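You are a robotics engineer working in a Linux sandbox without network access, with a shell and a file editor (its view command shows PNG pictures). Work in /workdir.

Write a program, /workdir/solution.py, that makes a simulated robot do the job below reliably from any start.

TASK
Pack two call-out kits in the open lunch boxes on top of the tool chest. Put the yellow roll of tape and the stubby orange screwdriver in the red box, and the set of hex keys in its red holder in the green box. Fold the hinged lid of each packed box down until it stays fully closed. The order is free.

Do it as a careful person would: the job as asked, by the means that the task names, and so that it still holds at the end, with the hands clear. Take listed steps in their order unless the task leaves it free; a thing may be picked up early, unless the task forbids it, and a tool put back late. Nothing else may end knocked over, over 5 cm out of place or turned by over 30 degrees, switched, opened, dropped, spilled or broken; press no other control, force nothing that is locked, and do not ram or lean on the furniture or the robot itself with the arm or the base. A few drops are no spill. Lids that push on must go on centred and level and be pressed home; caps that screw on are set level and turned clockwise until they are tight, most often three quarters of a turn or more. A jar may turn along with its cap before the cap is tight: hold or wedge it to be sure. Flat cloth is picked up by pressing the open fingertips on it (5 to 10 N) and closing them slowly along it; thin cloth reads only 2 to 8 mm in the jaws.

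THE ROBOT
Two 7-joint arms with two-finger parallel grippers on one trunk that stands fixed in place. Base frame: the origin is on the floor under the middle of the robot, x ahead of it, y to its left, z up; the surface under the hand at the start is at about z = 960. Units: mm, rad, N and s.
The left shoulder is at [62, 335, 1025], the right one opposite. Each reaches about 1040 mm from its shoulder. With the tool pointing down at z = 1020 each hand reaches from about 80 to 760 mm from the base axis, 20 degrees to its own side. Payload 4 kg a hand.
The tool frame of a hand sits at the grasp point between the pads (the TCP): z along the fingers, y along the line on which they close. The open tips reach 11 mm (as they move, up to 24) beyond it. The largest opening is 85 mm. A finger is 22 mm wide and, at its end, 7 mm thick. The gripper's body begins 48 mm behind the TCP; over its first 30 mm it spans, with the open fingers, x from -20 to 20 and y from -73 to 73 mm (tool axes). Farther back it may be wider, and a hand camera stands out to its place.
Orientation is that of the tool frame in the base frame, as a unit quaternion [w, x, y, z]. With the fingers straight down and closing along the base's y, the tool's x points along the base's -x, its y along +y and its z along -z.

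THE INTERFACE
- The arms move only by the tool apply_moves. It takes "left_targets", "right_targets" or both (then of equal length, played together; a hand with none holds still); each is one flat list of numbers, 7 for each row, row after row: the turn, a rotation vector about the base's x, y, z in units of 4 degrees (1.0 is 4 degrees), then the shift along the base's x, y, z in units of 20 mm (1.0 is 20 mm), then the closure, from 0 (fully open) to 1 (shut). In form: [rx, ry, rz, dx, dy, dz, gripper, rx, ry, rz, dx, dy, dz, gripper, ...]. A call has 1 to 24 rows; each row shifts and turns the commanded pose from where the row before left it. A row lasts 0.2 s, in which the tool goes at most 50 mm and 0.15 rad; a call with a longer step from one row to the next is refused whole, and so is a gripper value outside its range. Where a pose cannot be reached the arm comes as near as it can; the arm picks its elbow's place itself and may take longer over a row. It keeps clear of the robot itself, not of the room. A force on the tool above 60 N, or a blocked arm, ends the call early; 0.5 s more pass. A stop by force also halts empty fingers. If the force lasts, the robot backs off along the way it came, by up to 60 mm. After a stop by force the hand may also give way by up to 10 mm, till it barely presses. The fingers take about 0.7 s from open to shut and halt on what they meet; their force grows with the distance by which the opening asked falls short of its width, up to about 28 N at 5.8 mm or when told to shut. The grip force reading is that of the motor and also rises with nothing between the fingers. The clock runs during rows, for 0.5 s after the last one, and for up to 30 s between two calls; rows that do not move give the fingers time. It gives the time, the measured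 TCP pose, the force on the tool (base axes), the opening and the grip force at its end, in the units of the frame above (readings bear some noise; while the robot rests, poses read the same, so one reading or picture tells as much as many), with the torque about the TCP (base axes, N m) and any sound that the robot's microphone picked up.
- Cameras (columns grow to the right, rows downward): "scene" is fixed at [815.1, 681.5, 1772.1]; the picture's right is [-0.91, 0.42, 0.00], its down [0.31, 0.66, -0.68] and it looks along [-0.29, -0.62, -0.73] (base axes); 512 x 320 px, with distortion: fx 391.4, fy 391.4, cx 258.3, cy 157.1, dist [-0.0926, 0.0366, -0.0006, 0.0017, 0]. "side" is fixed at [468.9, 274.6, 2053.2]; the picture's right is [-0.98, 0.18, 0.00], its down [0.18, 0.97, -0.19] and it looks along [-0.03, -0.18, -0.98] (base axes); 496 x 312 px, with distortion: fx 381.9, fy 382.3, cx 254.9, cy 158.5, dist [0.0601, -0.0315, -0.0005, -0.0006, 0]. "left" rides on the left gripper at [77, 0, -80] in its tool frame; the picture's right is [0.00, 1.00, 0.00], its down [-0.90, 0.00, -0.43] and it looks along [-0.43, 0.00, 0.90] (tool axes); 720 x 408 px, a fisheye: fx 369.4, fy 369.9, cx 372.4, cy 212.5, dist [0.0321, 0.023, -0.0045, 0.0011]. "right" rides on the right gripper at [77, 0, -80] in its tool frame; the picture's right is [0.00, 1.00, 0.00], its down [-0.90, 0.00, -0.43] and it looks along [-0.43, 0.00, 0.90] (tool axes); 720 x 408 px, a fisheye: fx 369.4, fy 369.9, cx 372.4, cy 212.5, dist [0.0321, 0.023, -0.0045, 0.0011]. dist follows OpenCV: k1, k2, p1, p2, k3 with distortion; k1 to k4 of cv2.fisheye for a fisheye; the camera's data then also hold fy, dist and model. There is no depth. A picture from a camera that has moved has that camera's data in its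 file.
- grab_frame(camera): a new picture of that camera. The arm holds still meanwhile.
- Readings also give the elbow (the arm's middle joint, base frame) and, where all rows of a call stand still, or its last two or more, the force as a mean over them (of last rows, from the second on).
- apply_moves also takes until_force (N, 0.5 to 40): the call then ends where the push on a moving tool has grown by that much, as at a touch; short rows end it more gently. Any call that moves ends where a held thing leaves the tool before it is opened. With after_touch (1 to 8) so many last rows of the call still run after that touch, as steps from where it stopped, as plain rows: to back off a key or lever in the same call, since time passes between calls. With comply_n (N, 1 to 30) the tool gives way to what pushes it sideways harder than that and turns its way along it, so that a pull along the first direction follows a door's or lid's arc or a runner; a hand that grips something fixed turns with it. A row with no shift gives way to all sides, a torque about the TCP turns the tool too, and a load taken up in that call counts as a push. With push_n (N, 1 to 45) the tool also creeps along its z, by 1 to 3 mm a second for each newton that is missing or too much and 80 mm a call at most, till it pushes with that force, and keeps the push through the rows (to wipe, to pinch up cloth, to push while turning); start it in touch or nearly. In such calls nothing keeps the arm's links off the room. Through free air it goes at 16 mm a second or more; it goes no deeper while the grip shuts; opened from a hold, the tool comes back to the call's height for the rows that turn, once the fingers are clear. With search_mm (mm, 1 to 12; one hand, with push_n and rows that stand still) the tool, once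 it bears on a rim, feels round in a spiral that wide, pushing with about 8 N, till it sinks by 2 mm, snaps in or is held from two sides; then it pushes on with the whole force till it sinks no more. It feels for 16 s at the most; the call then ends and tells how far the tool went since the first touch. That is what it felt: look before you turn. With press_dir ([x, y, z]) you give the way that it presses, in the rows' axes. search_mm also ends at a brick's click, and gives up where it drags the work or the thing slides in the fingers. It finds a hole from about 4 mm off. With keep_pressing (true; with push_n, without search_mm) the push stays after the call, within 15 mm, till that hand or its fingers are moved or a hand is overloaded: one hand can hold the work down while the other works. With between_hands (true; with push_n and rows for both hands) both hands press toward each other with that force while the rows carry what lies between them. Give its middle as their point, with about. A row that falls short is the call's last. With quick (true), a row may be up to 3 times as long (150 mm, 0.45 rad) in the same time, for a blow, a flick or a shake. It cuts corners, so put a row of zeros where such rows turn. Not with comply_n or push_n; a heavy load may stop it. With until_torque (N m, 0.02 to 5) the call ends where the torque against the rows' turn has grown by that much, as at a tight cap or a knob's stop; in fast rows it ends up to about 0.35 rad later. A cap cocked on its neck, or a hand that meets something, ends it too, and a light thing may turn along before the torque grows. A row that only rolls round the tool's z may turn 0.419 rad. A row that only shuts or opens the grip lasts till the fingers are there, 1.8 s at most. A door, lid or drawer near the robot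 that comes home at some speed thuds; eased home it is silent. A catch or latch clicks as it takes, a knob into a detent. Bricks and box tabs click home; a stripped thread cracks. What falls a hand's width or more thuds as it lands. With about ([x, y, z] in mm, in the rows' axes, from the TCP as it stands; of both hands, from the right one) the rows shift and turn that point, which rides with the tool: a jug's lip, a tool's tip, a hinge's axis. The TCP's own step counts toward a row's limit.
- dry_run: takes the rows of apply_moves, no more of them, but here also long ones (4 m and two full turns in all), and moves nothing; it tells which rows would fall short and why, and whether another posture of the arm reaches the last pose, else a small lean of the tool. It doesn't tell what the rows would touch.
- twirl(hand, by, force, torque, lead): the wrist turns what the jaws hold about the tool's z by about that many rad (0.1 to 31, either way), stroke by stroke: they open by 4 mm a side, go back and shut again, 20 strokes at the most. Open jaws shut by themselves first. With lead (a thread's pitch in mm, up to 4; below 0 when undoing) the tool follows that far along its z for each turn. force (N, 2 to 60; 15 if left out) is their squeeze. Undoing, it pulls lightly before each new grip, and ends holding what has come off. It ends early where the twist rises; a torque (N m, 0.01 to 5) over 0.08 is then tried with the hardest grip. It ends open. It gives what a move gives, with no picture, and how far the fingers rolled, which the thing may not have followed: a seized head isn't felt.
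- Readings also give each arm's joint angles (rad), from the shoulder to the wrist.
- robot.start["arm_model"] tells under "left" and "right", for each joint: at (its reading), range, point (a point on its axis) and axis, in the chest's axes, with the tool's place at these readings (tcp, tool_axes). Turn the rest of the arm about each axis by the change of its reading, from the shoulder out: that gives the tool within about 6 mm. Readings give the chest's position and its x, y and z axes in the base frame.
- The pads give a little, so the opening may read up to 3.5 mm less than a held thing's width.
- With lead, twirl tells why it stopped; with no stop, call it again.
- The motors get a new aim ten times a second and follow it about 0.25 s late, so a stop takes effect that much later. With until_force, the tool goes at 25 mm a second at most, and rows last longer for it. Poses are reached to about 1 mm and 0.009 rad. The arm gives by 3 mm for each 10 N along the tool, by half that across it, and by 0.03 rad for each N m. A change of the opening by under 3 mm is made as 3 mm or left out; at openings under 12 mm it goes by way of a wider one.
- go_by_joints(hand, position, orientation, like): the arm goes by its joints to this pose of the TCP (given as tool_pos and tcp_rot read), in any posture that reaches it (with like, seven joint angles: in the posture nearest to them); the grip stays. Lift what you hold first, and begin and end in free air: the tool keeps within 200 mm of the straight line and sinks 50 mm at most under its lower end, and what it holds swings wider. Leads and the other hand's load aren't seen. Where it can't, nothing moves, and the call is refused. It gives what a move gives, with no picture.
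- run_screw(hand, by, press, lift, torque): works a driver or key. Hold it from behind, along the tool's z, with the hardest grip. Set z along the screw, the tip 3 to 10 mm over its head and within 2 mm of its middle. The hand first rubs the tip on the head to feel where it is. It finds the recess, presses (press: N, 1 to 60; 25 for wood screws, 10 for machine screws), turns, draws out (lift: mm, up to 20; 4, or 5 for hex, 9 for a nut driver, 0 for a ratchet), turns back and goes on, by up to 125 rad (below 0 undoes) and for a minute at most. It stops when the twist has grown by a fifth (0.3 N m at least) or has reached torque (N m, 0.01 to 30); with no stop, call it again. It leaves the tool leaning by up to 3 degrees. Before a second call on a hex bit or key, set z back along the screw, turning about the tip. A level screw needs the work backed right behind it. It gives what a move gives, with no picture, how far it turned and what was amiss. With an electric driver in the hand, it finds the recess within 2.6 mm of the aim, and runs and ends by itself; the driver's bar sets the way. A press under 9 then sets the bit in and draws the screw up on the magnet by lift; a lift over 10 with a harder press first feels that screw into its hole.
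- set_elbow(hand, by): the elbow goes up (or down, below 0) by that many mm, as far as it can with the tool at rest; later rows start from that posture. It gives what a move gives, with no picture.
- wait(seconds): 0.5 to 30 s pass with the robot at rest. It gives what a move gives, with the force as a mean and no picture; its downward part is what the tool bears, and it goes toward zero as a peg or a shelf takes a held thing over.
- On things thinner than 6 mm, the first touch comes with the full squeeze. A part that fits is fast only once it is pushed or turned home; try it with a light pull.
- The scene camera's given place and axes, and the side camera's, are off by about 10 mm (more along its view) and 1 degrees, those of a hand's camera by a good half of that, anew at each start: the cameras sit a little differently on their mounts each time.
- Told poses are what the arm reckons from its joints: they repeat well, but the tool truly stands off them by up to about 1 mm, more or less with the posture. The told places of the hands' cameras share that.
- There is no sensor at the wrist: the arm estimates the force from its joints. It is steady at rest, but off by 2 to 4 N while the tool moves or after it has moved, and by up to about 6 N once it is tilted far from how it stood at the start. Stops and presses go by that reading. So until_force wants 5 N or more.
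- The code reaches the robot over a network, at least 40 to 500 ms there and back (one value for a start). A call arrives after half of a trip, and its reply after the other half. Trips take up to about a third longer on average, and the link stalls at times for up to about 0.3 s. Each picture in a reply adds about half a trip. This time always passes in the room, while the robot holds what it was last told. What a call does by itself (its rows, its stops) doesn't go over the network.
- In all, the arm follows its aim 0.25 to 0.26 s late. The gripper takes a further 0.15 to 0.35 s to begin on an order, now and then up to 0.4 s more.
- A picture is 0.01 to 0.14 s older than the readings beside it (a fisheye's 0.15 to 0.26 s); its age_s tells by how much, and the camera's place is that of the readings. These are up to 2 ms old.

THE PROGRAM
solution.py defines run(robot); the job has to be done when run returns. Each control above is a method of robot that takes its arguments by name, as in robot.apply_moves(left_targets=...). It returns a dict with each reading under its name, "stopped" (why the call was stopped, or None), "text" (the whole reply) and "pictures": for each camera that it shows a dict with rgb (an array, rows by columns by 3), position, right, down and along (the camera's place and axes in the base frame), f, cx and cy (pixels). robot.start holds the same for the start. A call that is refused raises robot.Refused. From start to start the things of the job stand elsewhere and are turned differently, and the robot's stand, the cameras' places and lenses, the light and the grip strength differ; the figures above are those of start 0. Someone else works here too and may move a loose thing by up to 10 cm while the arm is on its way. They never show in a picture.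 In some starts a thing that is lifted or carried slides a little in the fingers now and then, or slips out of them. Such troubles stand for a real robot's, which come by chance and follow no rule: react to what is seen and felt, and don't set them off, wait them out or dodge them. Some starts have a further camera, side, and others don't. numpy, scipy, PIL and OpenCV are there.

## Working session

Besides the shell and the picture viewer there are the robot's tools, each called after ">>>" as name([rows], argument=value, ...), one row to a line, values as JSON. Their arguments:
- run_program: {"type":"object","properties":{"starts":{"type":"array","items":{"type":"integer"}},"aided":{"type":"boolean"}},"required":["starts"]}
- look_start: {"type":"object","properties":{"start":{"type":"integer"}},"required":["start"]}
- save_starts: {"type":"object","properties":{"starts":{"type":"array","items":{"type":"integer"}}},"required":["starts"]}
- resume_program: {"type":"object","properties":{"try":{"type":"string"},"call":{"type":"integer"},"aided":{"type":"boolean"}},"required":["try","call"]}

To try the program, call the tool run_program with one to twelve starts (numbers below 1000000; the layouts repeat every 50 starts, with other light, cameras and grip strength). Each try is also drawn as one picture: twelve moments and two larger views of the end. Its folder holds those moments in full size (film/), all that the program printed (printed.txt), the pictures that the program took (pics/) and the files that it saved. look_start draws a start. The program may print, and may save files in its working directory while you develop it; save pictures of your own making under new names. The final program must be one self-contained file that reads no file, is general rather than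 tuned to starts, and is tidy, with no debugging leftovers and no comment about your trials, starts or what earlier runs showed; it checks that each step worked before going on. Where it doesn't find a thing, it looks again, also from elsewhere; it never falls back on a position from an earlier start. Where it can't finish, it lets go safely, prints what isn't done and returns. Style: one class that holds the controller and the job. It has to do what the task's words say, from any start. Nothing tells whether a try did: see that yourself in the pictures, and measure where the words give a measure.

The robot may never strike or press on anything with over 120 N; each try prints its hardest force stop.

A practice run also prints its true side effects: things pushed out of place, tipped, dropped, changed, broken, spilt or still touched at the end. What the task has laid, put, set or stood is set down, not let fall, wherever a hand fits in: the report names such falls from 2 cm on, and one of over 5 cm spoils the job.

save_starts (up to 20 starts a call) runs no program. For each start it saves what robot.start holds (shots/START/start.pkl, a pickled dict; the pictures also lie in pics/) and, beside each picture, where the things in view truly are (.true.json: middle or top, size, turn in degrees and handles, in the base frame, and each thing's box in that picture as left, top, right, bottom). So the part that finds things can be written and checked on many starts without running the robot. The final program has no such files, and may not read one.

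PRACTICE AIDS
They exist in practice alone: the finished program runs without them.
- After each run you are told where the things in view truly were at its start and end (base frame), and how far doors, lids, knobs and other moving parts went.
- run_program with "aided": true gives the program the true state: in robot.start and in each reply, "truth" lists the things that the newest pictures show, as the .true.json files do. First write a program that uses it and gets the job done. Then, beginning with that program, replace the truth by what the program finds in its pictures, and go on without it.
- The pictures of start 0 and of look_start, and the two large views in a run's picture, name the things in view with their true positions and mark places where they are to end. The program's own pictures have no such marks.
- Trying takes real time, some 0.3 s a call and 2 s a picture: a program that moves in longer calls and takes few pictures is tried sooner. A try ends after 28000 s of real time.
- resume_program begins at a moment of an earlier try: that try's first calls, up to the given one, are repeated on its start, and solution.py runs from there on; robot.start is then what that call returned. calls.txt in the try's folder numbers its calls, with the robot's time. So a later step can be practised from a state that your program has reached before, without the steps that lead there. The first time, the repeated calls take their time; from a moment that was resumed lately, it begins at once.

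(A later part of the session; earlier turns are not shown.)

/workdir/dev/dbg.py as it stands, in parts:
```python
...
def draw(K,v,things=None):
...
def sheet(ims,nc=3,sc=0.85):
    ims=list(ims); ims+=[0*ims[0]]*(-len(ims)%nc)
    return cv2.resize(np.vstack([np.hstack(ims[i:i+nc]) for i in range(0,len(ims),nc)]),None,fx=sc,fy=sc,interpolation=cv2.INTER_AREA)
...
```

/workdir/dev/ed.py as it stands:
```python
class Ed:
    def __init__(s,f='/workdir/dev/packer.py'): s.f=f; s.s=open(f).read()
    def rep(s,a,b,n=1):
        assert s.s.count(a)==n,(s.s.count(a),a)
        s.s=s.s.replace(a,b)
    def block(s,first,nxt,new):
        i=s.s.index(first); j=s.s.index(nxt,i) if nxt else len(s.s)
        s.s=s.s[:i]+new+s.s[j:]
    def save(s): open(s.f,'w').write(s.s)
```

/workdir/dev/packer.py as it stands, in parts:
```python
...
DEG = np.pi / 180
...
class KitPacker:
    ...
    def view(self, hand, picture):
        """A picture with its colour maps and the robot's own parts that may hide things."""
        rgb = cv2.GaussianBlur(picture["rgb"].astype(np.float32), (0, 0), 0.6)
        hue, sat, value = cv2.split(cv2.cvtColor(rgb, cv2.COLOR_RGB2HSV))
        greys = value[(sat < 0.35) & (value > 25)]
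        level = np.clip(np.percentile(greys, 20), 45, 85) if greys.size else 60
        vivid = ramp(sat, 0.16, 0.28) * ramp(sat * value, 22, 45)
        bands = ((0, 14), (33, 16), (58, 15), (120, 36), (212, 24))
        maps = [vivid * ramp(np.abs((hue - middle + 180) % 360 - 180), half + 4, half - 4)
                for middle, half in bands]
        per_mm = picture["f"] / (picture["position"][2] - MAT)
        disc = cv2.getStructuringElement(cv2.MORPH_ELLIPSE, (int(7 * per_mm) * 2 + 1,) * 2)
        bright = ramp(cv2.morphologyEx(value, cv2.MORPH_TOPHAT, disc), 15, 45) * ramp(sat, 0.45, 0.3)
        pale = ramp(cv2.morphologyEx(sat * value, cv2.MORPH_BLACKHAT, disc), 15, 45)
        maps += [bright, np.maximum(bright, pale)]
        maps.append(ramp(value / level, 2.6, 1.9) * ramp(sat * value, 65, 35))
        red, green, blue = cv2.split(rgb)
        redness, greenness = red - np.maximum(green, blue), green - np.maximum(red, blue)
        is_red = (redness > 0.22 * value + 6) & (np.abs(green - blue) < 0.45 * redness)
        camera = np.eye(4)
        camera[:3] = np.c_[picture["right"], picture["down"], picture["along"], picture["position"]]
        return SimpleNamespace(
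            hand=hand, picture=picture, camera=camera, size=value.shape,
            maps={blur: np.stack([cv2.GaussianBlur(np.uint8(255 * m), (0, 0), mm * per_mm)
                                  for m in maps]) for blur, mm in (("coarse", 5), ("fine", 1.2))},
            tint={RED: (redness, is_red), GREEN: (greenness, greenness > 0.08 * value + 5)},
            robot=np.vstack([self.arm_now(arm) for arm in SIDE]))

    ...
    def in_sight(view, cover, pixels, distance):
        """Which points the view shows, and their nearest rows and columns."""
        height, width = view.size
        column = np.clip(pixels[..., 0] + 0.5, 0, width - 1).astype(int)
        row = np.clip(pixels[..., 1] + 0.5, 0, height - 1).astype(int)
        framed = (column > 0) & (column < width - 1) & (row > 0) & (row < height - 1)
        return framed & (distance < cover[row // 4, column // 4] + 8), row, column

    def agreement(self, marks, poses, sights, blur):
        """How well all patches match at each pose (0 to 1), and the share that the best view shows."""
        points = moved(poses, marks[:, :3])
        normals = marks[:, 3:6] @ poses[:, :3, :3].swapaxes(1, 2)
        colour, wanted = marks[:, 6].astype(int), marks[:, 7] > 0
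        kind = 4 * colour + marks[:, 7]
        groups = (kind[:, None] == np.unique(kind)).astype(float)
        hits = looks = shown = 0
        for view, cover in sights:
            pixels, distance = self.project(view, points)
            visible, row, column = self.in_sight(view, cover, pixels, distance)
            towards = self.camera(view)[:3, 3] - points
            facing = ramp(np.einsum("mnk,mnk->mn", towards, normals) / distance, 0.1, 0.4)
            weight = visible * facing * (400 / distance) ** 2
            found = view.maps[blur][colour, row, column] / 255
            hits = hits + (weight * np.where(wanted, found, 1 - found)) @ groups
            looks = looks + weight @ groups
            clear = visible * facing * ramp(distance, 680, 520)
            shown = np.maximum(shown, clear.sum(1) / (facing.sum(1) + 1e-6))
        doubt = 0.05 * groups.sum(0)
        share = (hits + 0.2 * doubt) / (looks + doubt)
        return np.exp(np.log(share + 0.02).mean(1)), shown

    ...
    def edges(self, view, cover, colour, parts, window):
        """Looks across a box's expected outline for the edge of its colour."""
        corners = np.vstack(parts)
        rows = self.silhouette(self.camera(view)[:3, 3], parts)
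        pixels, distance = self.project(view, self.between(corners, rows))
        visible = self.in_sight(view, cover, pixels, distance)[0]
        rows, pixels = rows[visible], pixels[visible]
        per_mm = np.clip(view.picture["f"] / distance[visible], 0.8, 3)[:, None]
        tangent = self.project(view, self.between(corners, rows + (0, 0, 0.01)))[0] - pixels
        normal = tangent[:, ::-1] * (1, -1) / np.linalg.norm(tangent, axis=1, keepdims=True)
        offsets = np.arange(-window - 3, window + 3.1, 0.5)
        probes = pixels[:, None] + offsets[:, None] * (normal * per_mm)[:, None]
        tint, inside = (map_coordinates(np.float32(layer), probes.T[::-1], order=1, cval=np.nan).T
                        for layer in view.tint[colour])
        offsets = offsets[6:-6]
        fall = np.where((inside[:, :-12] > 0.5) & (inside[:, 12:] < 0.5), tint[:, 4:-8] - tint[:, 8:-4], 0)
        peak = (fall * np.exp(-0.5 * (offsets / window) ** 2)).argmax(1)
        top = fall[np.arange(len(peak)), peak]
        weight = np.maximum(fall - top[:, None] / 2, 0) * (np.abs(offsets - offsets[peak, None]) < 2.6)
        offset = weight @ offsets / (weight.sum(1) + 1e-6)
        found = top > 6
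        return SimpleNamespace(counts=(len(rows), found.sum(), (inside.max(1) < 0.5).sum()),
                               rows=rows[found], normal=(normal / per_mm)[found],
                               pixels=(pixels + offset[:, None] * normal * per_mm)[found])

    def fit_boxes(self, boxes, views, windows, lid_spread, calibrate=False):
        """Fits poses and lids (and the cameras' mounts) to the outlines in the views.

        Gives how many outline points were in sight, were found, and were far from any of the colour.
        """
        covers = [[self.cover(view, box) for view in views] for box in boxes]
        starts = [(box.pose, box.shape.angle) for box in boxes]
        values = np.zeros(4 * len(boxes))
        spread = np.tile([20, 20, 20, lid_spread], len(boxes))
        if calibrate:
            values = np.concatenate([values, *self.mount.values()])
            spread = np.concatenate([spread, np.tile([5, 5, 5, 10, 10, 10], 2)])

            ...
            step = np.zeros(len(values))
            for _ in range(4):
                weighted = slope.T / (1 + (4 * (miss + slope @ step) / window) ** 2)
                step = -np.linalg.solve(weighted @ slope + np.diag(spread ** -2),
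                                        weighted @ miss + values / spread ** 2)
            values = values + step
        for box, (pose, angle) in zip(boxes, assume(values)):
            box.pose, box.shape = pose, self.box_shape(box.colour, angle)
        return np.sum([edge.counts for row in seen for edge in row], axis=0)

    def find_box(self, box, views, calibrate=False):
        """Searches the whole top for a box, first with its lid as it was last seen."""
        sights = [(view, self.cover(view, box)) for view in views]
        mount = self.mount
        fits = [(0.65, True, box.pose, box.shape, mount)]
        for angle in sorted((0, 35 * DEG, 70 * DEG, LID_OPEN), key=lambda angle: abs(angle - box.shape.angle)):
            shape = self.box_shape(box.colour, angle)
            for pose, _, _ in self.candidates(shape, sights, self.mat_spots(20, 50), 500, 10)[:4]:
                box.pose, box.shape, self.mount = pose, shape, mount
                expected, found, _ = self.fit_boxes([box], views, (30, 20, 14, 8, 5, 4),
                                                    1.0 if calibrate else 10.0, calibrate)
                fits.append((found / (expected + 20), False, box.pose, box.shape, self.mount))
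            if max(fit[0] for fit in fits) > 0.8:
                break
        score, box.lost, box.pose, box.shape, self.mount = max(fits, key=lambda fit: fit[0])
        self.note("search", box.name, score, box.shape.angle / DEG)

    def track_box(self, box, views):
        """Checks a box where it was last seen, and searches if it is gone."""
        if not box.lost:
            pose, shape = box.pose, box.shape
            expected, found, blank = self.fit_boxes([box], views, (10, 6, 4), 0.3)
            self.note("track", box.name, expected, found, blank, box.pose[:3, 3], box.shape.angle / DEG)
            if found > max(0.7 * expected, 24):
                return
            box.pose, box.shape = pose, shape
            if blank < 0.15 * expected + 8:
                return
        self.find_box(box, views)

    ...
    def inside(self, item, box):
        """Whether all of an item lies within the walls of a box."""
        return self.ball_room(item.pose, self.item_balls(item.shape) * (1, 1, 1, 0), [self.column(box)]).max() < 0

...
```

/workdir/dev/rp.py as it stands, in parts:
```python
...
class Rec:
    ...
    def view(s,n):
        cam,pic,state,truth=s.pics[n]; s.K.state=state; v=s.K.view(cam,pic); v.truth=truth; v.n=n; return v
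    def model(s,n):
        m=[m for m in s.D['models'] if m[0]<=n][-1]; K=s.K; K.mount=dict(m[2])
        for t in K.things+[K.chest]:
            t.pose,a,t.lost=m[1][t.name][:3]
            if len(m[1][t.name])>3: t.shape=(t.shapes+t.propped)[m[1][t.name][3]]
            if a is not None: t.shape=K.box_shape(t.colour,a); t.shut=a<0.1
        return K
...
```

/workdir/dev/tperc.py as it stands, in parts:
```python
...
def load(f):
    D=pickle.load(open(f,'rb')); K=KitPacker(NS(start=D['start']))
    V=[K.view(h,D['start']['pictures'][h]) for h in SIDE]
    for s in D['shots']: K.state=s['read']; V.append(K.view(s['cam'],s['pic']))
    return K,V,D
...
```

```bash
cd /workdir/dev; awk '$1>=140 && $1<=215' ../runs/024_start307/log.txt | grep -v -E "track (socket|tape|screw|red)|route" | cut -c1-200
```

```text
140   238s    track green box 128 128 0 [ 611.6 -253.2  960. ] 105.58
140   238s    track hex key set 0.44 0.08 [697.1 -83.4 960. ] False
140   238s    err red b[-0.8 -1.  -0.1] green[-0.4 -0.2 -0.4] tape[-1. -1.  0.] screw[-2.2 -3.  -5.1] hex k[-1.5 -0.9 -0.6] socke[0.1 0.8 0. ]
140   238s  folding red box left 0.91 [ 8.5 25.  40.6]
141   242s      mv left [ 521.3  232.3 1057.8] off [0.4 0.6 0. ] F [ 0.8 -0.7 -1.4] gap 0.00 q [ 0.1  0.6  0.4  1.1 -0.6  1.8 -0.8] dq 0.16
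142   248s      mv left [ 471.5  177.5 1200.9] off [ 0.5 -1.3  0.7] F [1.6 1.1 0. ] gap 0.00 q [ 0.5  0.2  0.   1.2  0.2  1.7 -0.1] dq 0.02
143   250s      mv left [ 527.    52.8 1185.1] off [-0.  -0.2  0.2] F [1.9 0.9 0. ] gap 0.00 q [ 0.8  0.5 -0.1  0.8  0.5  1.8  0.5] dq 0.05
146   251s    track green box 128 128 0 [ 611.6 -253.3  960. ] 105.57
146   251s    track hex key set 0.44 0.08 [697.1 -83.9 960. ] False
146   251s    err red b[-0.5 -0.9 -0.8] green[-0.4 -0.3 -0.5] tape[-0.8 -0.5  0. ] screw[-2.1 -3.5 -5.8] hex k[-1.5 -0.9 -0.6] socke[0.1 0.8 0. ]
147   255s      mv left [ 548.    75.5 1121.4] off [-0.3  1.  -0.9] F [1.  0.8 1.6] gap 0.00 q [ 0.7  0.5 -0.1  1.   0.5  1.6  0.5] dq 0.05
148   255s    !! apply_moves stopped: None ['heard: click']
148   261s      mv left [ 558.4  202.3 1130.2] off [-0.5  0.1  0.5] F [1.8 1.4 1.4] gap 0.00 q [ 0.5  0.3 -0.1  1.3  0.5  1.4  0.6] dq 0.03
149   262s      mv left [ 556.5  166.9 1140.8] off [ 0.5 -0.8  0.1] F [ 0.1  1.2 -0.1] gap 0.00 q [ 0.5  0.4 -0.1  1.2  0.5  1.5  0.6] dq 0.03
150   264s      mv left [ 555.5  167.8 1210.6] off [-0.5  0.1 -0.1] F [0.5 0.9 0.1] gap 0.00 q [ 0.5  0.4 -0.1  0.9  0.5  1.7  0.7] dq 0.04
153   265s    track green box 128 128 0 [ 611.7 -253.4  960. ] 105.55
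153   265s    track hex key set 0.44 0.08 [697.1 -83.4 960. ] False
153   265s    err red b[-0.7 -0.5 -0.2] green[-0.3 -0.4 -0.4] tape[-0.9 -1.5  0. ] screw[-2.2 -2.6 -5.2] hex k[-1.5 -0.9 -0.6] socke[0.1 0.8 0. ]
153   265s  pressing red box left 0.98
154   270s      mv left [ 574.7  279.9 1142.3] off [ 0.4  0.7 -0.2] F [0.4 0.6 0.5] gap 0.00 q [ 0.1  0.5  0.1  0.9 -0.   1.8  0. ] dq 0.03
157   271s    track green box 128 128 0 [ 611.6 -253.3  960. ] 105.53
157   271s    track hex key set 0.44 0.09 [696.7 -86.4 960. ] False
157   271s    err red b[-0.3 -1.3 -0.3] green[-0.4 -0.3 -0.4] tape[-0.6 -2.2  0. ] screw[-1.8 -3.4 -5.3] hex k[-1.5 -0.9 -0.6] socke[0.1 0.8 0. ]
158   274s      mv left [ 574.9  278.  1072.3] off [ 0.2 -0.4 -0.2] F [0.5 0.7 0.8] gap 0.00 q [ 0.2  0.5  0.1  1.1 -0.   1.5  0.1] dq 0.05
159   274s    !! apply_moves stopped: stopped in row 17 (left hand): the force on the tool changed by as much as was asked; the  []
159   278s      mv left [ 574.7  278.4 1057.9] off [-0.  -0.  14.4] F [1.3 0.3 1.9] gap 0.00 q [ 0.2  0.5  0.1  1.2 -0.   1.5  0.1] dq 0.05
160   281s      mv left [ 574.7  278.8 1142.2] off [ 0.4 -0.4 -0.3] F [ 0.5  0.4 -1.1] gap 0.00 q [ 0.1  0.5  0.1  0.9 -0.   1.8  0.1] dq 0.05
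160   281s  pressed 0.42 True 0.89
160   281s  pushing hex key set left 8.85 [107.3 -53.8   0. ] [  40.2  -19.6 -105.6]
161   295s      mv left [ 626.1  -48.7 1058.2] off [-0.7 -0.2 -0.4] F [ 3.2 -0.4 -2.1] gap 0.00 q [ 0.4  0.5  0.   1.4 -0.8  0.7 -1.1] dq 0.02
164   296s    track green box 179 154 22 [ 611.7 -253.4  960. ] 105.52
164   296s    track hex key set 0.62 1.00 [698.6 -83.5 960. ] False
164   296s    err red b[-1.8 -0.5 -1.4] green[-0.3 -0.4 -0.4] tape[-2.1 -0.6  0. ] screw[-3.5 -3.6 -6.4] hex k[-1.5 -0.9 -0.6] socke[0.1 0.8 0. ]
165   301s      mv left [626.6 -48.6 988.1] off [-0.2 -0.1 -0.5] F [ 2.7 -0.5 -1.3] gap 0.00 q [ 0.3  0.6 -0.1  1.6 -0.9  0.5 -0.9] dq 0.07
166   306s      mv left [710.6 -91.6 987.6] off [-0.6 -0.7 -0.9] F [ 2.4  0.  -1.8] gap 0.00 q [ 0.4  0.8  0.   1.2 -0.8  0.7 -1.1] dq 0.04
167   308s      mv left [ 739.1 -105.3  988.5] off [-0.3 -0.4 -0.1] F [ 2.4 -0.4 -1.8] gap 0.00 q [ 0.4  0.9  0.1  1.  -0.8  0.8 -1.2] dq 0.09
168   309s      mv left [ 733.7 -102.7  989.3] off [-0.3 -0.4  0.7] F [ 2.8 -1.1 -2.1] gap 0.00 q [ 0.4  0.9  0.1  1.  -0.8  0.8 -1.2] dq 0.09
169   311s      mv left [ 733.6 -101.6 1058.9] off [-0.4  0.7  0.3] F [ 2.9 -1.  -1.8] gap 0.00 q [ 0.5  0.8  0.1  0.9 -0.7  0.9 -1.3] dq 0.13
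172   312s    track green box 171 147 18 [ 611.9 -253.3  960. ] 105.53
172   312s    track hex key set 0.60 0.94 [ 772.6 -128.7  960. ] True
172   312s    err red b[-0.9  0.1 -0.4] green[-0.1 -0.3 -0.4] tape[-1.1 -0.7  0. ] screw[-2.4 -2.1 -5.4] hex k[ 5.6  6.3 -1. ] socke[0.1 0.8 0. ]
172   312s  picking hex key set right 0 2.71 0.30 28.00 0.00 16.00 68 [ 0.  0. 70.]
173   315s      mv right [ 529.8 -420.2 1310. ] off [0. 0. 0.] F [0.1 0.3 1.9] gap 68.00 q [-0.7  0.3 -0.   0.9 -0.8  1.8  0.8] dq 0.01
174   321s      mv left [ 531.4  414.2 1306.4] off [-0.8 -0.1 -0.9] F [ 2.9 -0.5 -0.6] gap 0.00 q [-0.7  0.3  0.   1.  -0.8  1.8  0.8] dq 0.01
175   322s      mv left [ 530.2  420.  1309.8] off [ 0.2  0.  -0.2] F [ 2.5 -0.3 -1.2] gap 0.00 q [-0.7  0.3  0.   0.9 -0.8  1.8  0.8] dq 0.01
176   326s      mv right [ 777.9 -122.1 1059. ] off [-0.7  1.1 -0.3] F [-0.3  1.   1.4] gap 68.40 q [ 0.2  0.8  0.   0.7 -0.3  1.2  0.6] dq 0.02
179   327s    track green box 76 52 14 [ 613.9 -256.8  960. ] 105.56
179   327s    track hex key set 0.94 0.89 [ 763.4 -139.4  960. ] True
179   327s    err red b[ 1.9 -1.5  0.1] green[-0.1 -0.3 -0.4] tape[ 1.7 -2.7  0. ] screw[ 0.5 -3.3 -4.9] hex k[-3.6 -4.4 -0.4] socke[0.1 0.8 0. ]
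179   327s SETBACK RuntimeError('the hex key set is not where it was')
180   328s      mv right [ 778.4 -122.5 1058.8] off [ 0.5 -0.4 -0.2] F [-0.3  0.8  0.9] gap 68.40 q [ 0.2  0.8  0.   0.7 -0.3  1.2  0.6] dq 0.02
183   330s    track green box 76 52 15 [ 614.  -256.7  960. ] 105.56
183   330s    track hex key set 0.93 0.89 [ 763.4 -139.4  960. ] False
183   330s    err red b[ 1.9 -1.4  0.1] green[-0.1 -0.3 -0.4] tape[ 1.7 -2.6  0. ] screw[ 0.5 -3.3 -4.9] hex k[-3.6 -4.4 -0.4] socke[0.1 0.8 0. ]
183   330s  picking hex key set right 0 4.26 0.30 28.00 0.00 32.00 68 [ 0.  0. 70.]
186   331s    track green box 76 51 13 [ 614.1 -256.4  960. ] 105.55
186   331s    track hex key set 0.94 0.89 [ 763.4 -139.4  960. ] True
186   331s    err red b[ 1.9 -1.4  0.1] green[-0.1 -0.3 -0.4] tape[ 1.6 -2.6  0. ] screw[ 0.4 -3.2 -4.9] hex k[-3.6 -4.4 -0.4] socke[0.1 0.8 0. ]
187   334s      mv right [ 780.3 -122.5 1020.9] off [-0.6  0.3  0.1] F [1.4 0.5 3.1] gap 68.00 q [ 0.2  0.8  0.   0.8 -0.3  1.1  0.7] dq 0.01
190   335s    track green box 76 51 15 [ 613.7 -256.1  960. ] 105.55
190   335s    track hex key set 0.98 0.64 [ 761.6 -141.8  960. ] True
190   335s    err red b[ 1.8 -1.3  0.1] green[-0.1 -0.3 -0.4] tape[ 1.6 -2.5  0. ] screw[ 0.4 -3.2 -4.9] hex k[-5.4 -6.8  0.1] socke[0.1 0.8 0. ]
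191   338s      mv right [ 779.1 -125.1  988.6] off [ 0.2 -0.1 -0.7] F [0.8 0.2 2.7] gap 68.40 q [ 0.2  0.8 -0.   0.9 -0.3  1.   0.7] dq 0.01
194   339s    track green box 76 47 23 [ 614.2 -255.1  960. ] 105.49
194   339s    search green box 0.73 112.25
194   339s    track hex key set 0.98 0.53 [ 763.7 -139.7  960. ] False
194   339s    err red b[ 1.8 -1.4  0.1] green[ -0.9 -33.   -2.1] tape[ 1.5 -2.6  0. ] screw[ 0.3 -3.2 -4.9] hex k[-5.4 -6.8  0.1] socke[0.1 0.8 0. ]
195   344s      mv right [ 779.  -125.   988.7] off [0.  0.1 0.1] F [ 0.7 -0.2  2.3] gap 36.00 q [ 0.2  0.8 -0.   0.9 -0.3  1.   0.7] dq 0.01
195   344s  gripped hex key set 36.00
196   346s      mv right [ 779.5 -125.  1059.1] off [0.5 0.  0.4] F [ 0.2 -0.1 -0.7] gap 36.00 q [ 0.2  0.8  0.   0.7 -0.3  1.2  0.6] dq 0.01
196   346s  putting hex key set 0 0.44 [ 0.  0. 70.]
197   349s      mv right [ 645.4 -280.1 1062.7] off [-0.3 -0.1  0.4] F [ 0.3 -0.2  0.9] gap 36.00 q [ 0.2  0.3  0.2  1.5 -0.2  0.8  0.3] dq 0.13
200   350s    track green box 113 87 15 [ 617. -284.  960.] 112.29
200   350s    held [ 8.   1.6 -0.3] {'size': [105.0, 36.0, 28.0], 'yaw': 10.0, 'tilt': 0}
200   350s    err red b[ 1.6 -1.3  0.2] green[  5.  -31.    1.5] tape[ 1.4 -2.5  0. ] screw[ 0.2 -3.  -4.8] hex k[-8.1 -1.7  0.3] socke[0.1 0.8 0. ]
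200   350s SETBACK RuntimeError('the green box is not where it was')
203   352s    track green box 113 88 15 [ 616.9 -283.5  960. ] 112.31
203   352s    held [ 8.1  1.6 -0.4] {'size': [105.0, 36.0, 28.0], 'yaw': 10.0, 'tilt': 0}
203   352s    err red b[ 1.5 -1.2  0.2] green[  4.9 -30.5   1.2] tape[ 1.3 -2.5  0. ] screw[ 0.1 -3.  -4.8] hex k[-8.2 -1.7  0.3] socke[0.1 0.8 0. ]
203   352s  putting hex key set 0 0.33 [ 0.  0. 70.]
204   354s      mv right [ 651.5 -281.6 1061.4] off [-0.2  0.1 -0.9] F [ 0.7 -0.5  0.1] gap 36.00 q [ 0.3  0.4  0.3  1.5 -0.1  0.8 -0.1] dq 0.20
207   355s    track green box 114 86 17 [ 616.9 -283.5  960. ] 112.32
207   355s    held [ 8.3 -0.3  0.8] {'size': [105.0, 36.0, 28.0], 'yaw': -3.0, 'tilt': 0}
207   355s    err red b[ 1.6 -1.2  0.1] green[  4.9 -30.5   1. ] tape[ 1.4 -2.5  0. ] screw[ 0.1 -3.1 -4.9] hex k[-8.2  0.4  1. ] socke[0.1 0.8 0. ]
208   359s      mv right [ 651.5 -281.4 1001.6] off [-0.2  0.5 -0.7] F [-0.1  0.6  0.5] gap 36.00 q [ 0.3  0.4  0.3  1.6 -0.1  0.6 -0. ] dq 0.24
209   359s    !! apply_moves stopped: stopped in row 11 (right hand): the force on the tool changed by as much as was asked; the []
209   362s      mv right [ 651.7 -281.8  993. ] off [-0.   0.1  6.7] F [-0.5  0.4  2.6] gap 36.00 q [ 0.3  0.4  0.3  1.6 -0.1  0.6 -0. ] dq 0.24
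209   362s    load at [ 627.6 -280.9  963.7] gap 36.00
210   363s  touched 0.71
211   365s      mv right [ 651.7 -281.5  993. ] off [0.  0.3 0. ] F [-1.3  1.7  1.9] gap 46.40 q [ 0.3  0.4  0.3  1.6 -0.1  0.6 -0. ] dq 0.24
212   367s      mv right [ 651.6 -282.3 1062.5] off [-0.1 -0.4  0.2] F [1.1 0.  0.2] gap 46.40 q [ 0.3  0.4  0.3  1.5 -0.1  0.8 -0.1] dq 0.18
215   368s    track green box 118 87 15 [ 619.3 -289.5  960. ] 112.35
215   368s    track hex key set 0.99 0.86 [ 628.2 -284.6  963. ] True
215   368s    err red b[ 1.5 -1.3  0. ] green[  3.3 -30.5   0.1] tape[ 1.3 -2.4  0. ] screw[ 0.  -3.2 -5. ] hex k[-8.8 -0.6 -0.2] socke[0.1 0.8 0. ]
215   368s  folding green box right 0.95 [ 14.8 -32.6 -46.1]
```

View /workdir/runs/024_start307/film.png

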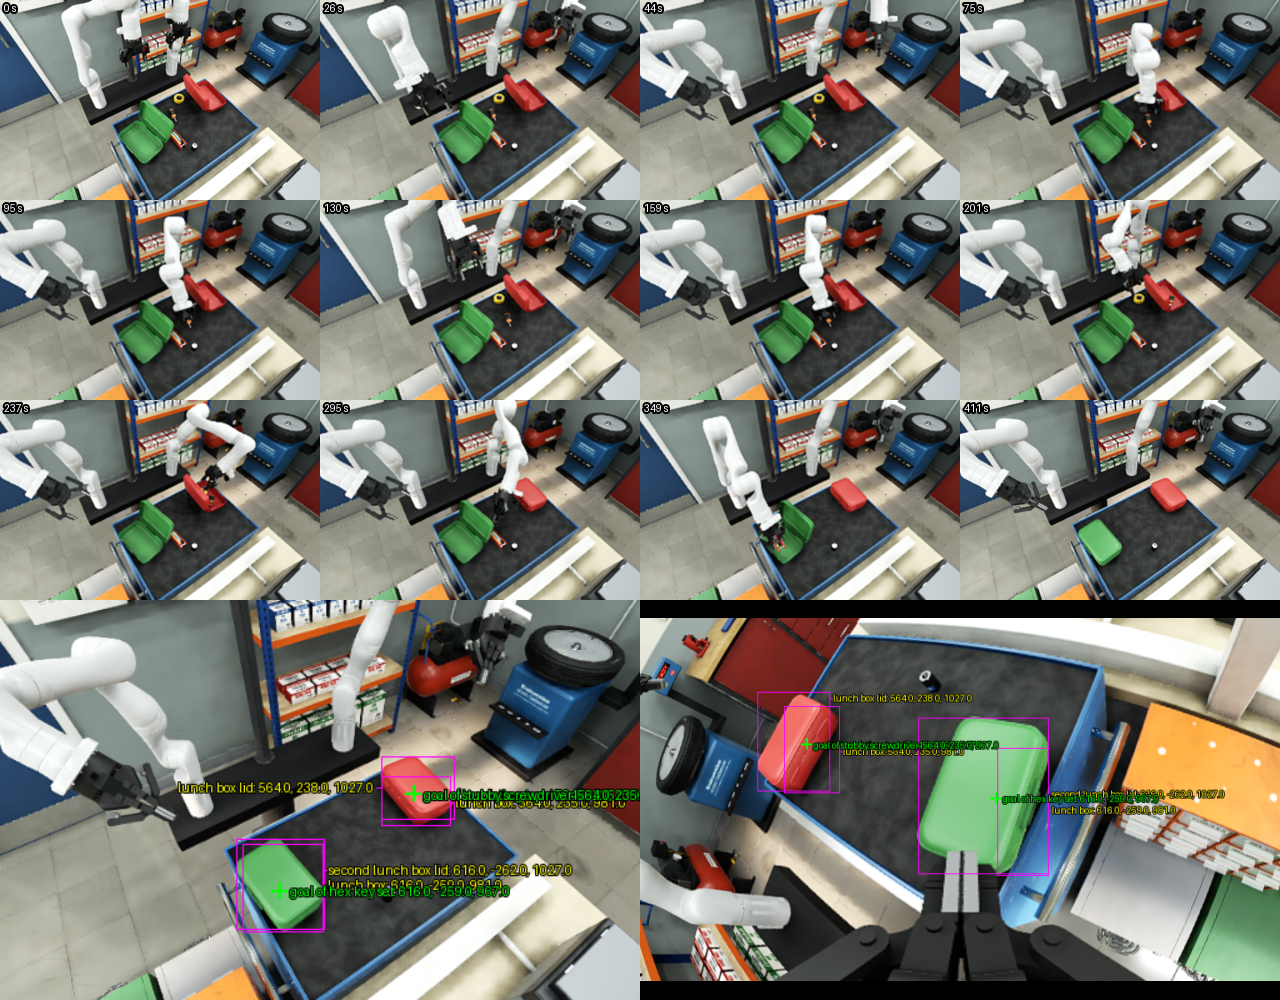

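```bash
cd /workdir/dev; cat dbg.py | head -40; OMP_NUM_THREADS=1 python3 rp.py 024_start307 163 190 193 194 200 215
```

```text
from tperc import *
def draw(K,v,things=None):
    im=v.picture['rgb'][:,:,::-1].copy()
    for t in things or K.things+[K.chest]:
        if t.pose is None: continue
        if hasattr(t,'colour'):
            parts=[moved(t.pose,p) for p in K.box_parts(t.shape.angle)]; P=K.between(np.vstack(parts),K.silhouette(K.camera(v)[:3,3],parts))
        else: P=moved(t.pose,t.shape.marks[t.shape.marks[:,7]>0,:3])
        px,d=K.project(v,P); vis=K.in_sight(v,K.cover(v,t),px,d)[0]
        for u,k in zip(px,vis):
            if np.abs(u).max()<2000: cv2.circle(im,tuple(np.round(u*16).astype(int)),14,(255,255,0) if k else (255,0,255),-1,cv2.LINE_AA,4)
    return im
def sheet(ims,nc=3,sc=0.85):
    ims=list(ims); ims+=[0*ims[0]]*(-len(ims)%nc)
    return cv2.resize(np.vstack([np.hstack(ims[i:i+nc]) for i in range(0,len(ims),nc)]),None,fx=sc,fy=sc,interpolation=cv2.INTER_AREA)
if __name__=='__main__':
    K,V,D=load(sorted(glob.glob('../runs/00[78]*/survey.pkl'))[int(sys.argv[1])]); K.find_chest(V)
    for box in K.boxes:
        sights=[(v,K.cover(v,box)) for v in V]; shape=box.shape
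        for pose,s,sh in K.candidates(shape,sights,K.mat_spots(16,40),5):
            box.pose,box.shape=pose,shape; e0=err(box,D['truth']); r=K.fit_boxes([box],V,(16,9,6))[0]; print(box.name,round(s,2),e0,err(box,D['truth']),box.shape.angle/DEG,r.tolist())
    cv2.imwrite('/tmp/a.png',sheet([draw(K,v) for v in V]))
[5, 8, 11, 15, 18, 21, 25, 26, 29, 30, 33, 34, 37, 38, 41, 42, 45, 46, 49, 50, 53, 54, 60, 61, 65, 68, 71, 75, 78, 81, 87, 88, 91, 92, 95, 96, 102, 103, 110, 111, 116, 117, 120, 121, 124, 125, 131, 132, 139, 140, 145, 146, 152, 153, 156, 157, 163, 164, 171, 172, 178, 179, 182, 183, 185, 186, 189, 190, 193, 194, 199, 200, 202, 203, 206, 207, 214, 215, 219, 220, 226, 227, 230, 231]
```

View /tmp/a.png

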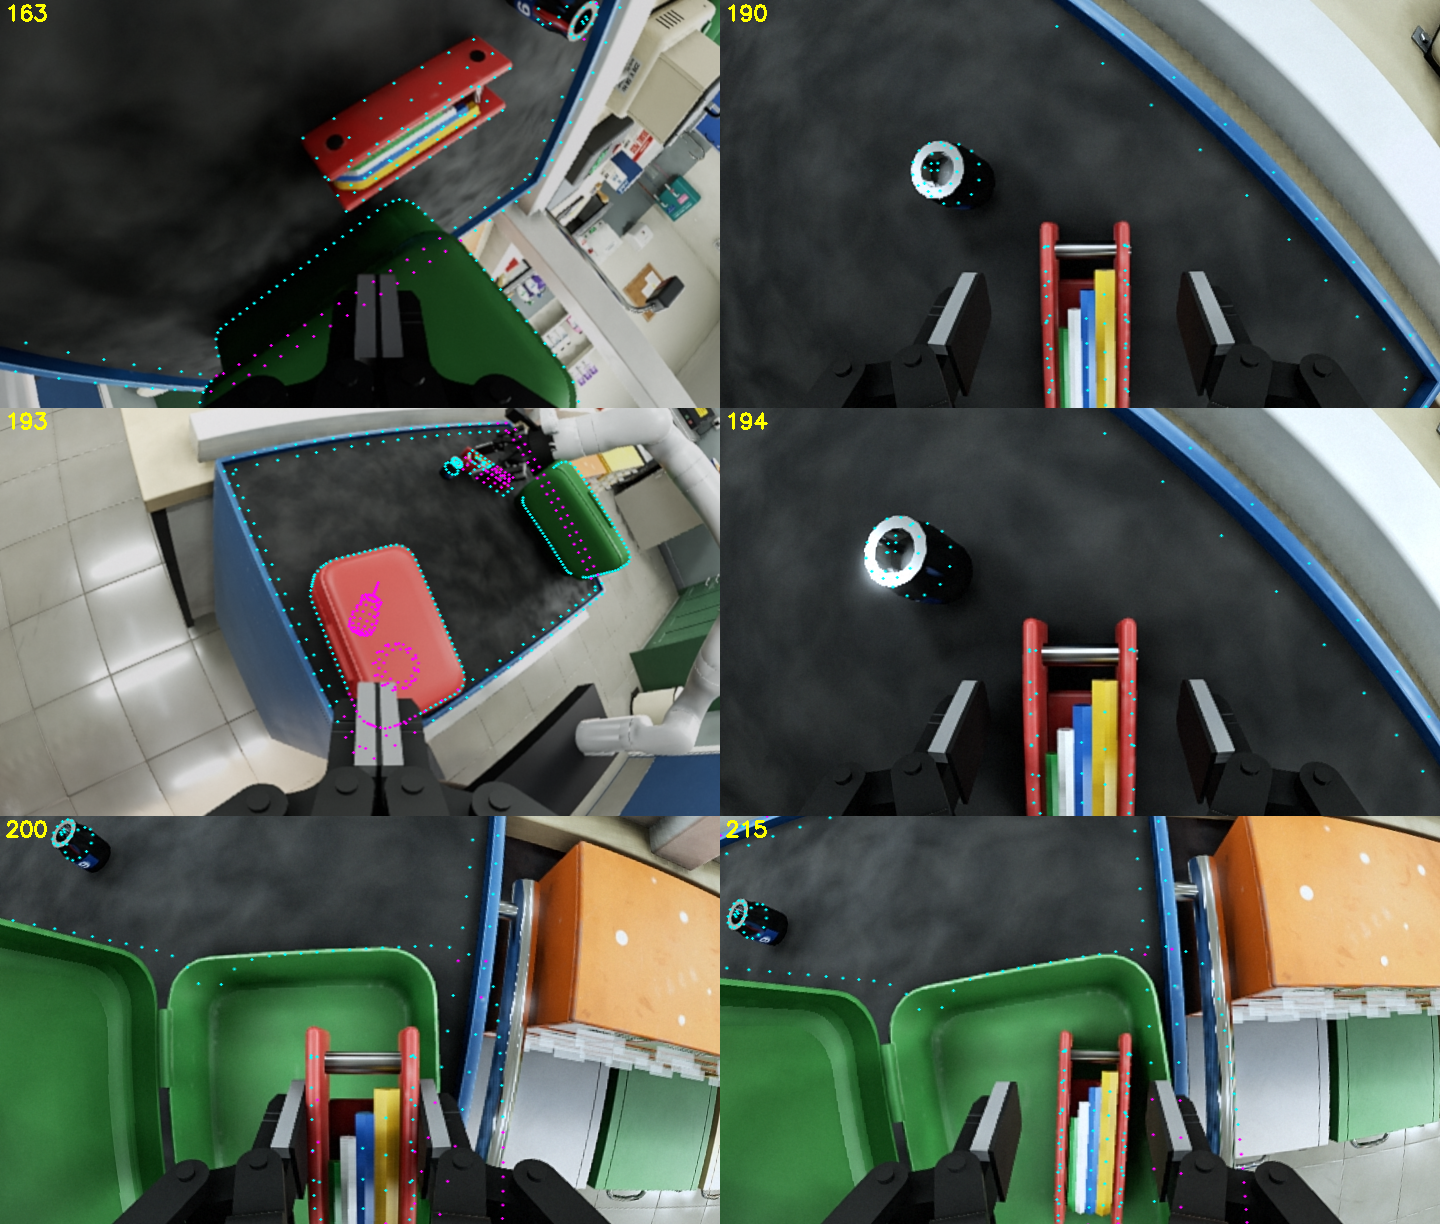

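```bash
cd /workdir/dev; nproc; python3 - <<'E'
from ed import Ed
e=Ed()
e.rep('''            hand=hand, picture=picture, camera=camera, size=value.shape,
''','''            hand=hand, picture=picture, camera=camera, size=value.shape, lit=value > 25,
''')
e.rep('''        visible = self.in_sight(view, cover, pixels, distance)[0]
        rows, pixels = rows[visible], pixels[visible]
''','''        visible, row, column = self.in_sight(view, cover, pixels, distance)
        rows, pixels, lit = rows[visible], pixels[visible], view.lit[row, column][visible]
''')
e.rep('''        return SimpleNamespace(counts=(len(rows), found.sum(), (inside.max(1) < 0.5).sum()),
''','''        return SimpleNamespace(counts=((lit | found).sum(), found.sum(), (lit & (inside.max(1) < 0.5)).sum()),
''')
e.rep('''        Gives how many outline points were in sight, were found, and were far from any of the colour.
''','''        Gives for each view how many outline points were in sight, were found, and were far from any
        of the colour. Points in deep shadow count only where they are found.
''')
e.rep('''        return np.sum([edge.counts for row in seen for edge in row], axis=0)
''','''        return np.sum([[edge.counts for edge in row] for row in seen], axis=0)
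''')
e.rep('''                                                    1.0 if calibrate else 10.0, calibrate)
''','''                                                    1.0 if calibrate else 10.0, calibrate).sum(0)
''')
e.rep('''            expected, found, blank = self.fit_boxes([box], views, (10, 6, 4), 0.3)
''','''            expected, found, blank = self.fit_boxes([box], views, (10, 6, 4), 0.3).sum(0)
''')
e.save()
E
cat > bx.py <<'E'
from rp import *
import os
from multiprocessing import Pool
def one(run):
    R=Rec(run); out=[]; ns=[m[0] for m in R.D['models']]; R.K.note=lambda *a:0
    for prev,n in zip(ns,ns[1:]):
        ks=[k for k in R.pics if prev<k<=n]
        if len(ks)!=2: continue
        K=R.model(n); views=[R.view(k) for k in ks]
        for b in K.boxes:
            if b.lost: continue
            T=[t for v in views for t in v.truth or [] if t['name']=='lunch box' and np.linalg.norm(b.pose[:2,3]-t['centre'][:2])<100]
            pose,shape=b.pose,b.shape
            c=K.fit_boxes([b],views,(10,6,4),0.3)
            out.append((run,n,b.name,c,np.linalg.norm(b.pose[:2,3]-T[0]['centre'][:2]) if T else -1,b.shape.angle/DEG))
            b.pose,b.shape=pose,shape
    return out
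if __name__=='__main__':
    runs=[os.path.basename(d) for p in('018','019','020','023','024') for d in sorted(glob.glob(f'/workdir/runs/{p}*'))]
    with Pool(int(sys.argv[1])) as p: res=sum(p.map(one,runs,1),[])
    pickle.dump(res,open('/tmp/bx.pkl','wb')); print(len(res))
E
time OMP_NUM_THREADS=1 python3 bx.py $(nproc)
```

```text
2
1840
real	1m40.012s
user	3m12.628s
sys	0m1.281s
```

```bash
cd /workdir/dev; python3 - <<'E'
import pickle,numpy as np
res=pickle.load(open('/tmp/bx.pkl','rb'))
print('largest errors'); 
for r in sorted(res,key=lambda r:-r[4])[:22]: print(r[0],r[1],r[2],r[3].tolist(),round(r[4],1),round(r[5],1))
print('per-view blanks')
rows=[(c[2]-0.15*c[0],r,c) for r in res for c in r[3]]
for s,r,c in sorted(rows,key=lambda x:-x[0])[:22]: print(round(s,1),r[0],r[1],r[2],r[3].tolist(),round(r[4],1),round(r[5],1))
E
```

```text
largest errors
024_start307 194 green box [[72, 69, 0], [0, 0, 0]] 32.9 112.3
024_start307 200 green box [[72, 67, 0], [36, 20, 13]] 31.4 112.3
024_start307 220 green box [[54, 51, 0], [44, 15, 0]] 31.3 112.3
024_start307 203 green box [[72, 68, 0], [36, 20, 13]] 30.9 112.3
024_start307 207 green box [[71, 67, 0], [37, 19, 15]] 30.9 112.3
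024_start307 215 green box [[70, 67, 0], [38, 19, 16]] 30.8 112.4
018_start114 118 green box [[111, 111, 0], [0, 0, 0]] 6.1 104.8
018_start117 89 green box [[20, 18, 0], [3, 3, 0]] 5.1 105.2
018_start114 114 green box [[111, 110, 0], [9, 7, 0]] 5.0 104.8
024_start328 142 green box [[99, 99, 0], [0, 0, 0]] 4.7 1.5
024_start328 135 green box [[99, 99, 0], [0, 0, 0]] 4.6 1.6
023_start216 112 red box [[0, 0, 0], [68, 68, 0]] 4.5 104.7
018_start114 125 green box [[108, 107, 1], [31, 31, 0]] 4.5 104.8
020_start130 57 green box [[53, 53, 0], [0, 0, 0]] 4.3 105.3
023_start216 116 red box [[0, 0, 0], [62, 62, 0]] 4.3 104.7
024_start328 30 green box [[103, 97, 0], [0, 0, 0]] 4.3 103.2
023_start216 325 red box [[0, 0, 0], [63, 62, 1]] 4.3 105.0
024_start328 26 green box [[103, 99, 0], [0, 0, 0]] 4.3 103.2
024_start307 183 green box [[54, 52, 0], [0, 0, 0]] 4.3 105.6
024_start307 179 green box [[54, 52, 0], [0, 0, 0]] 4.2 105.6
019_start120 38 green box [[60, 59, 0], [21, 19, 0]] 4.2 104.1
018_start114 151 green box [[99, 94, 3], [55, 45, 1]] 4.0 0.6
per-view blanks
16.7 018_start118 132 green box [[62, 35, 26], [86, 86, 0]] 0.9 2.2
10.3 024_start307 215 green box [[70, 67, 0], [38, 19, 16]] 30.8 112.4
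9.4 024_start307 207 green box [[71, 67, 0], [37, 19, 15]] 30.9 112.3
8.2 024_start303 126 green box [[45, 30, 15], [96, 96, 0]] 2.2 1.8
8.2 018_start116 97 green box [[32, 16, 13], [97, 95, 0]] 1.8 1.1
7.6 024_start307 200 green box [[72, 67, 0], [36, 20, 13]] 31.4 112.3
7.6 024_start307 203 green box [[72, 68, 0], [36, 20, 13]] 30.9 112.3
7.2 018_start118 66 green box [[99, 76, 22], [73, 73, 0]] 1.4 0.7
6.5 020_start130 123 green box [[90, 70, 20], [98, 98, 0]] 1.3 2.2
4.4 024_start334 215 green box [[37, 27, 10], [99, 99, 0]] 1.0 2.2
3.6 023_start216 276 green box [[43, 28, 10], [97, 93, 0]] 1.5 0.9
3.5 024_start325 128 green box [[97, 60, 18], [86, 86, 0]] 0.3 2.3
3.0 023_start216 284 green box [[20, 5, 6], [97, 96, 0]] 2.0 1.2
2.8 019_start125 122 green box [[95, 59, 17], [85, 84, 1]] 0.6 2.4
1.7 019_start123 40 green box [[2, 0, 2], [121, 121, 0]] 2.2 105.6
1.6 024_start325 135 green box [[76, 63, 13], [86, 86, 0]] 0.3 2.0
1.6 018_start118 125 green box [[63, 34, 11], [86, 86, 0]] 0.9 2.1
1.2 020_start128 143 green box [[99, 83, 16], [0, 0, 0]] 1.1 2.8
1.2 020_start128 150 green box [[99, 83, 16], [0, 0, 0]] 1.0 2.8
0.8 024_start300 314 green box [[1, 0, 1], [99, 99, 0]] 1.2 2.5
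0.8 024_start300 322 green box [[1, 0, 1], [99, 99, 0]] 1.3 2.5
0.8 020_start133 76 green box [[8, 6, 2], [87, 87, 0]] 1.3 1.1
```

```bash
cd /workdir/dev; cat > t2.py <<'E'
from rp import *
ims=[]
for run,n in [('018_start118',131),('024_start303',125),('018_start116',96),('020_start130',122),('024_start325',127),('020_start128',142)]:
    R=Rec(run); K=R.model(n+1); im=draw(K,R.view(n),[K.boxes[1]]); ims.append(im)
cv2.imwrite('/tmp/a.png',sheet(ims,3,0.6))
E
OMP_NUM_THREADS=1 python3 t2.py
```

```text
(no output)
```

View /tmp/a.png

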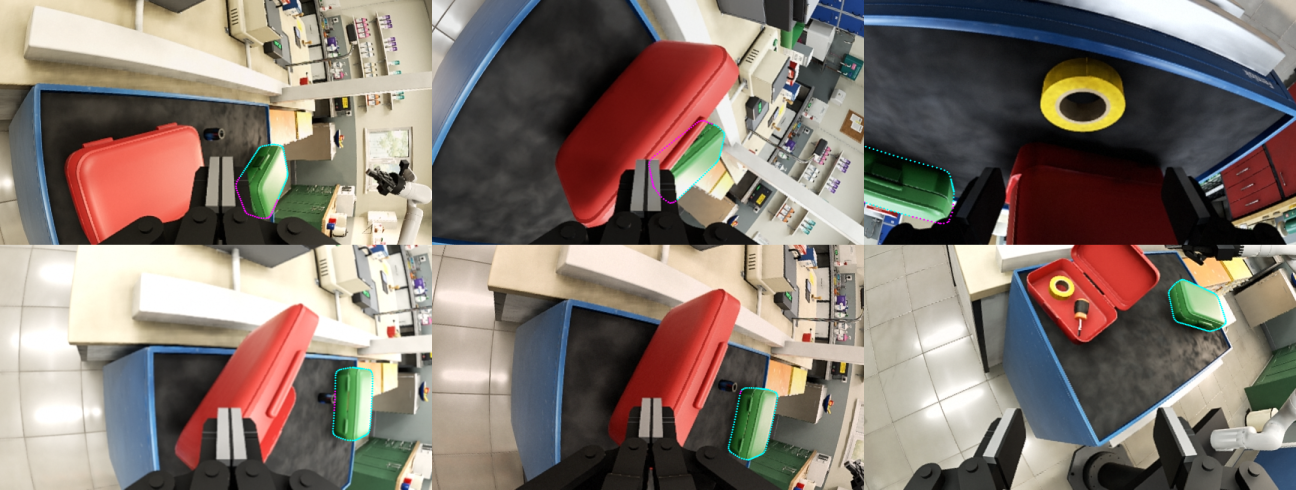

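```bash
cd /workdir/dev; python3 - <<'E'
from ed import Ed
e=Ed()
e.rep('''            hand=hand, picture=picture, camera=camera, size=value.shape, lit=value > 25,
''','''            hand=hand, picture=picture, camera=camera, size=value.shape,
            telling=(value > 25) & ((value < 130) | (sat > 0.25)),      # neither deep shadow nor glare
''')
e.rep('''        visible, row, column = self.in_sight(view, cover, pixels, distance)
        rows, pixels, lit = rows[visible], pixels[visible], view.lit[row, column][visible]
''','''        visible = self.in_sight(view, cover, pixels, distance)[0]
        rows, pixels = rows[visible], pixels[visible]
''')
e.rep('''        tint, inside = (map_coordinates(np.float32(layer), probes.T[::-1], order=1, cval=np.nan).T
                        for layer in view.tint[colour])
''','''        tint, inside, telling = (map_coordinates(np.float32(layer), probes.T[::-1], order=1, cval=np.nan).T
                                 for layer in (*view.tint[colour], view.telling))
        telling = telling[:, 2 * window] > 0.5      # taken just within the outline
''')
e.rep('''        return SimpleNamespace(counts=((lit | found).sum(), found.sum(), (lit & (inside.max(1) < 0.5)).sum()),
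''','''        blank = telling & (inside.max(1) < 0.5)
        return SimpleNamespace(counts=((telling | found).sum(), found.sum(), blank.sum()),
''')
e.rep('''Points in deep shadow count only where they are found.''','''Points in deep shadow or glare count only where they are found.''')
e.save()
E
time OMP_NUM_THREADS=1 python3 bx.py 2; cat > bxs.py <<'E'
import pickle,numpy as np
res=pickle.load(open('/tmp/bx.pkl','rb'))
rows=[(c[2]-0.15*c[0],r,c) for r in res for c in r[3]]
for s,r,c in sorted(rows,key=lambda x:-x[0])[:14]: print(round(s,1),r[0],r[1],r[2],r[3].tolist(),round(r[4],1),round(r[5],1))
print('missed')
rows=[(0.7*c[0]-c[1],r,c) for r in res for c in r[3]]
for s,r,c in sorted(rows,key=lambda x:-x[0])[:14]: print(round(s,1),r[0],r[1],r[2],r[3].tolist(),round(r[4],1),round(r[5],1))
E
python3 bxs.py
```

```text
1840
7.8 024_start307 207 green box [[75, 67, 0], [35, 19, 13]] 30.9 112.3
6.8 024_start307 200 green box [[72, 67, 0], [35, 20, 12]] 31.4 112.3
6.8 024_start307 203 green box [[75, 68, 0], [35, 20, 12]] 30.9 112.3
4.4 024_start307 215 green box [[79, 67, 0], [31, 19, 9]] 30.8 112.4
1.7 019_start123 40 green box [[2, 0, 2], [121, 121, 0]] 2.2 105.6
0.8 024_start300 314 green box [[1, 0, 1], [99, 99, 0]] 1.2 2.5
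0.8 024_start300 322 green box [[1, 0, 1], [99, 99, 0]] 1.3 2.5
0.8 020_start133 76 green box [[8, 6, 2], [87, 87, 0]] 1.3 1.1
0.4 019_start123 104 green box [[80, 80, 0], [4, 3, 1]] 2.2 105.9
0.0 018_start113 27 red box [[101, 101, 0], [0, 0, 0]] 0.4 104.3
0.0 018_start113 31 red box [[101, 101, 0], [0, 0, 0]] 0.4 104.3
0.0 018_start113 38 red box [[101, 101, 0], [0, 0, 0]] 0.5 104.4
0.0 018_start113 46 red box [[101, 101, 0], [0, 0, 0]] 0.6 104.5
0.0 018_start113 51 red box [[101, 101, 0], [0, 0, 0]] 0.5 104.5
missed
29.1 018_start118 75 red box [[7, 7, 0], [103, 43, 1]] 1.9 104.3
25.9 024_start303 103 red box [[37, 0, 0], [107, 98, 0]] 2.9 104.9
25.8 018_start118 79 red box [[3, 2, 0], [84, 33, 0]] 2.1 104.3
23.4 018_start118 99 red box [[0, 0, 0], [132, 69, 0]] 2.1 104.3
23.4 018_start118 103 red box [[0, 0, 0], [132, 69, 0]] 2.1 104.3
23.4 018_start118 125 red box [[73, 73, 0], [132, 69, 0]] 2.9 104.6
23.3 024_start300 108 red box [[50, 50, 0], [109, 53, 0]] 1.7 104.6
23.2 024_start300 175 red box [[1, 0, 0], [106, 51, 0]] 0.6 104.7
23.2 024_start300 179 red box [[0, 0, 0], [106, 51, 0]] 0.5 104.7
22.7 020_start129 57 red box [[128, 128, 0], [51, 13, 1]] 0.6 104.1
22.3 024_start300 93 red box [[50, 50, 0], [109, 54, 0]] 1.7 104.6
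21.9 024_start300 143 red box [[14, 14, 0], [117, 60, 0]] 0.3 104.6
21.8 024_start300 183 red box [[0, 0, 0], [114, 58, 0]] 0.6 104.7
21.3 018_start118 53 red box [[0, 0, 0], [129, 69, 0]] 1.9 104.4
real	1m35.360s
user	3m5.012s
sys	0m1.135s
```

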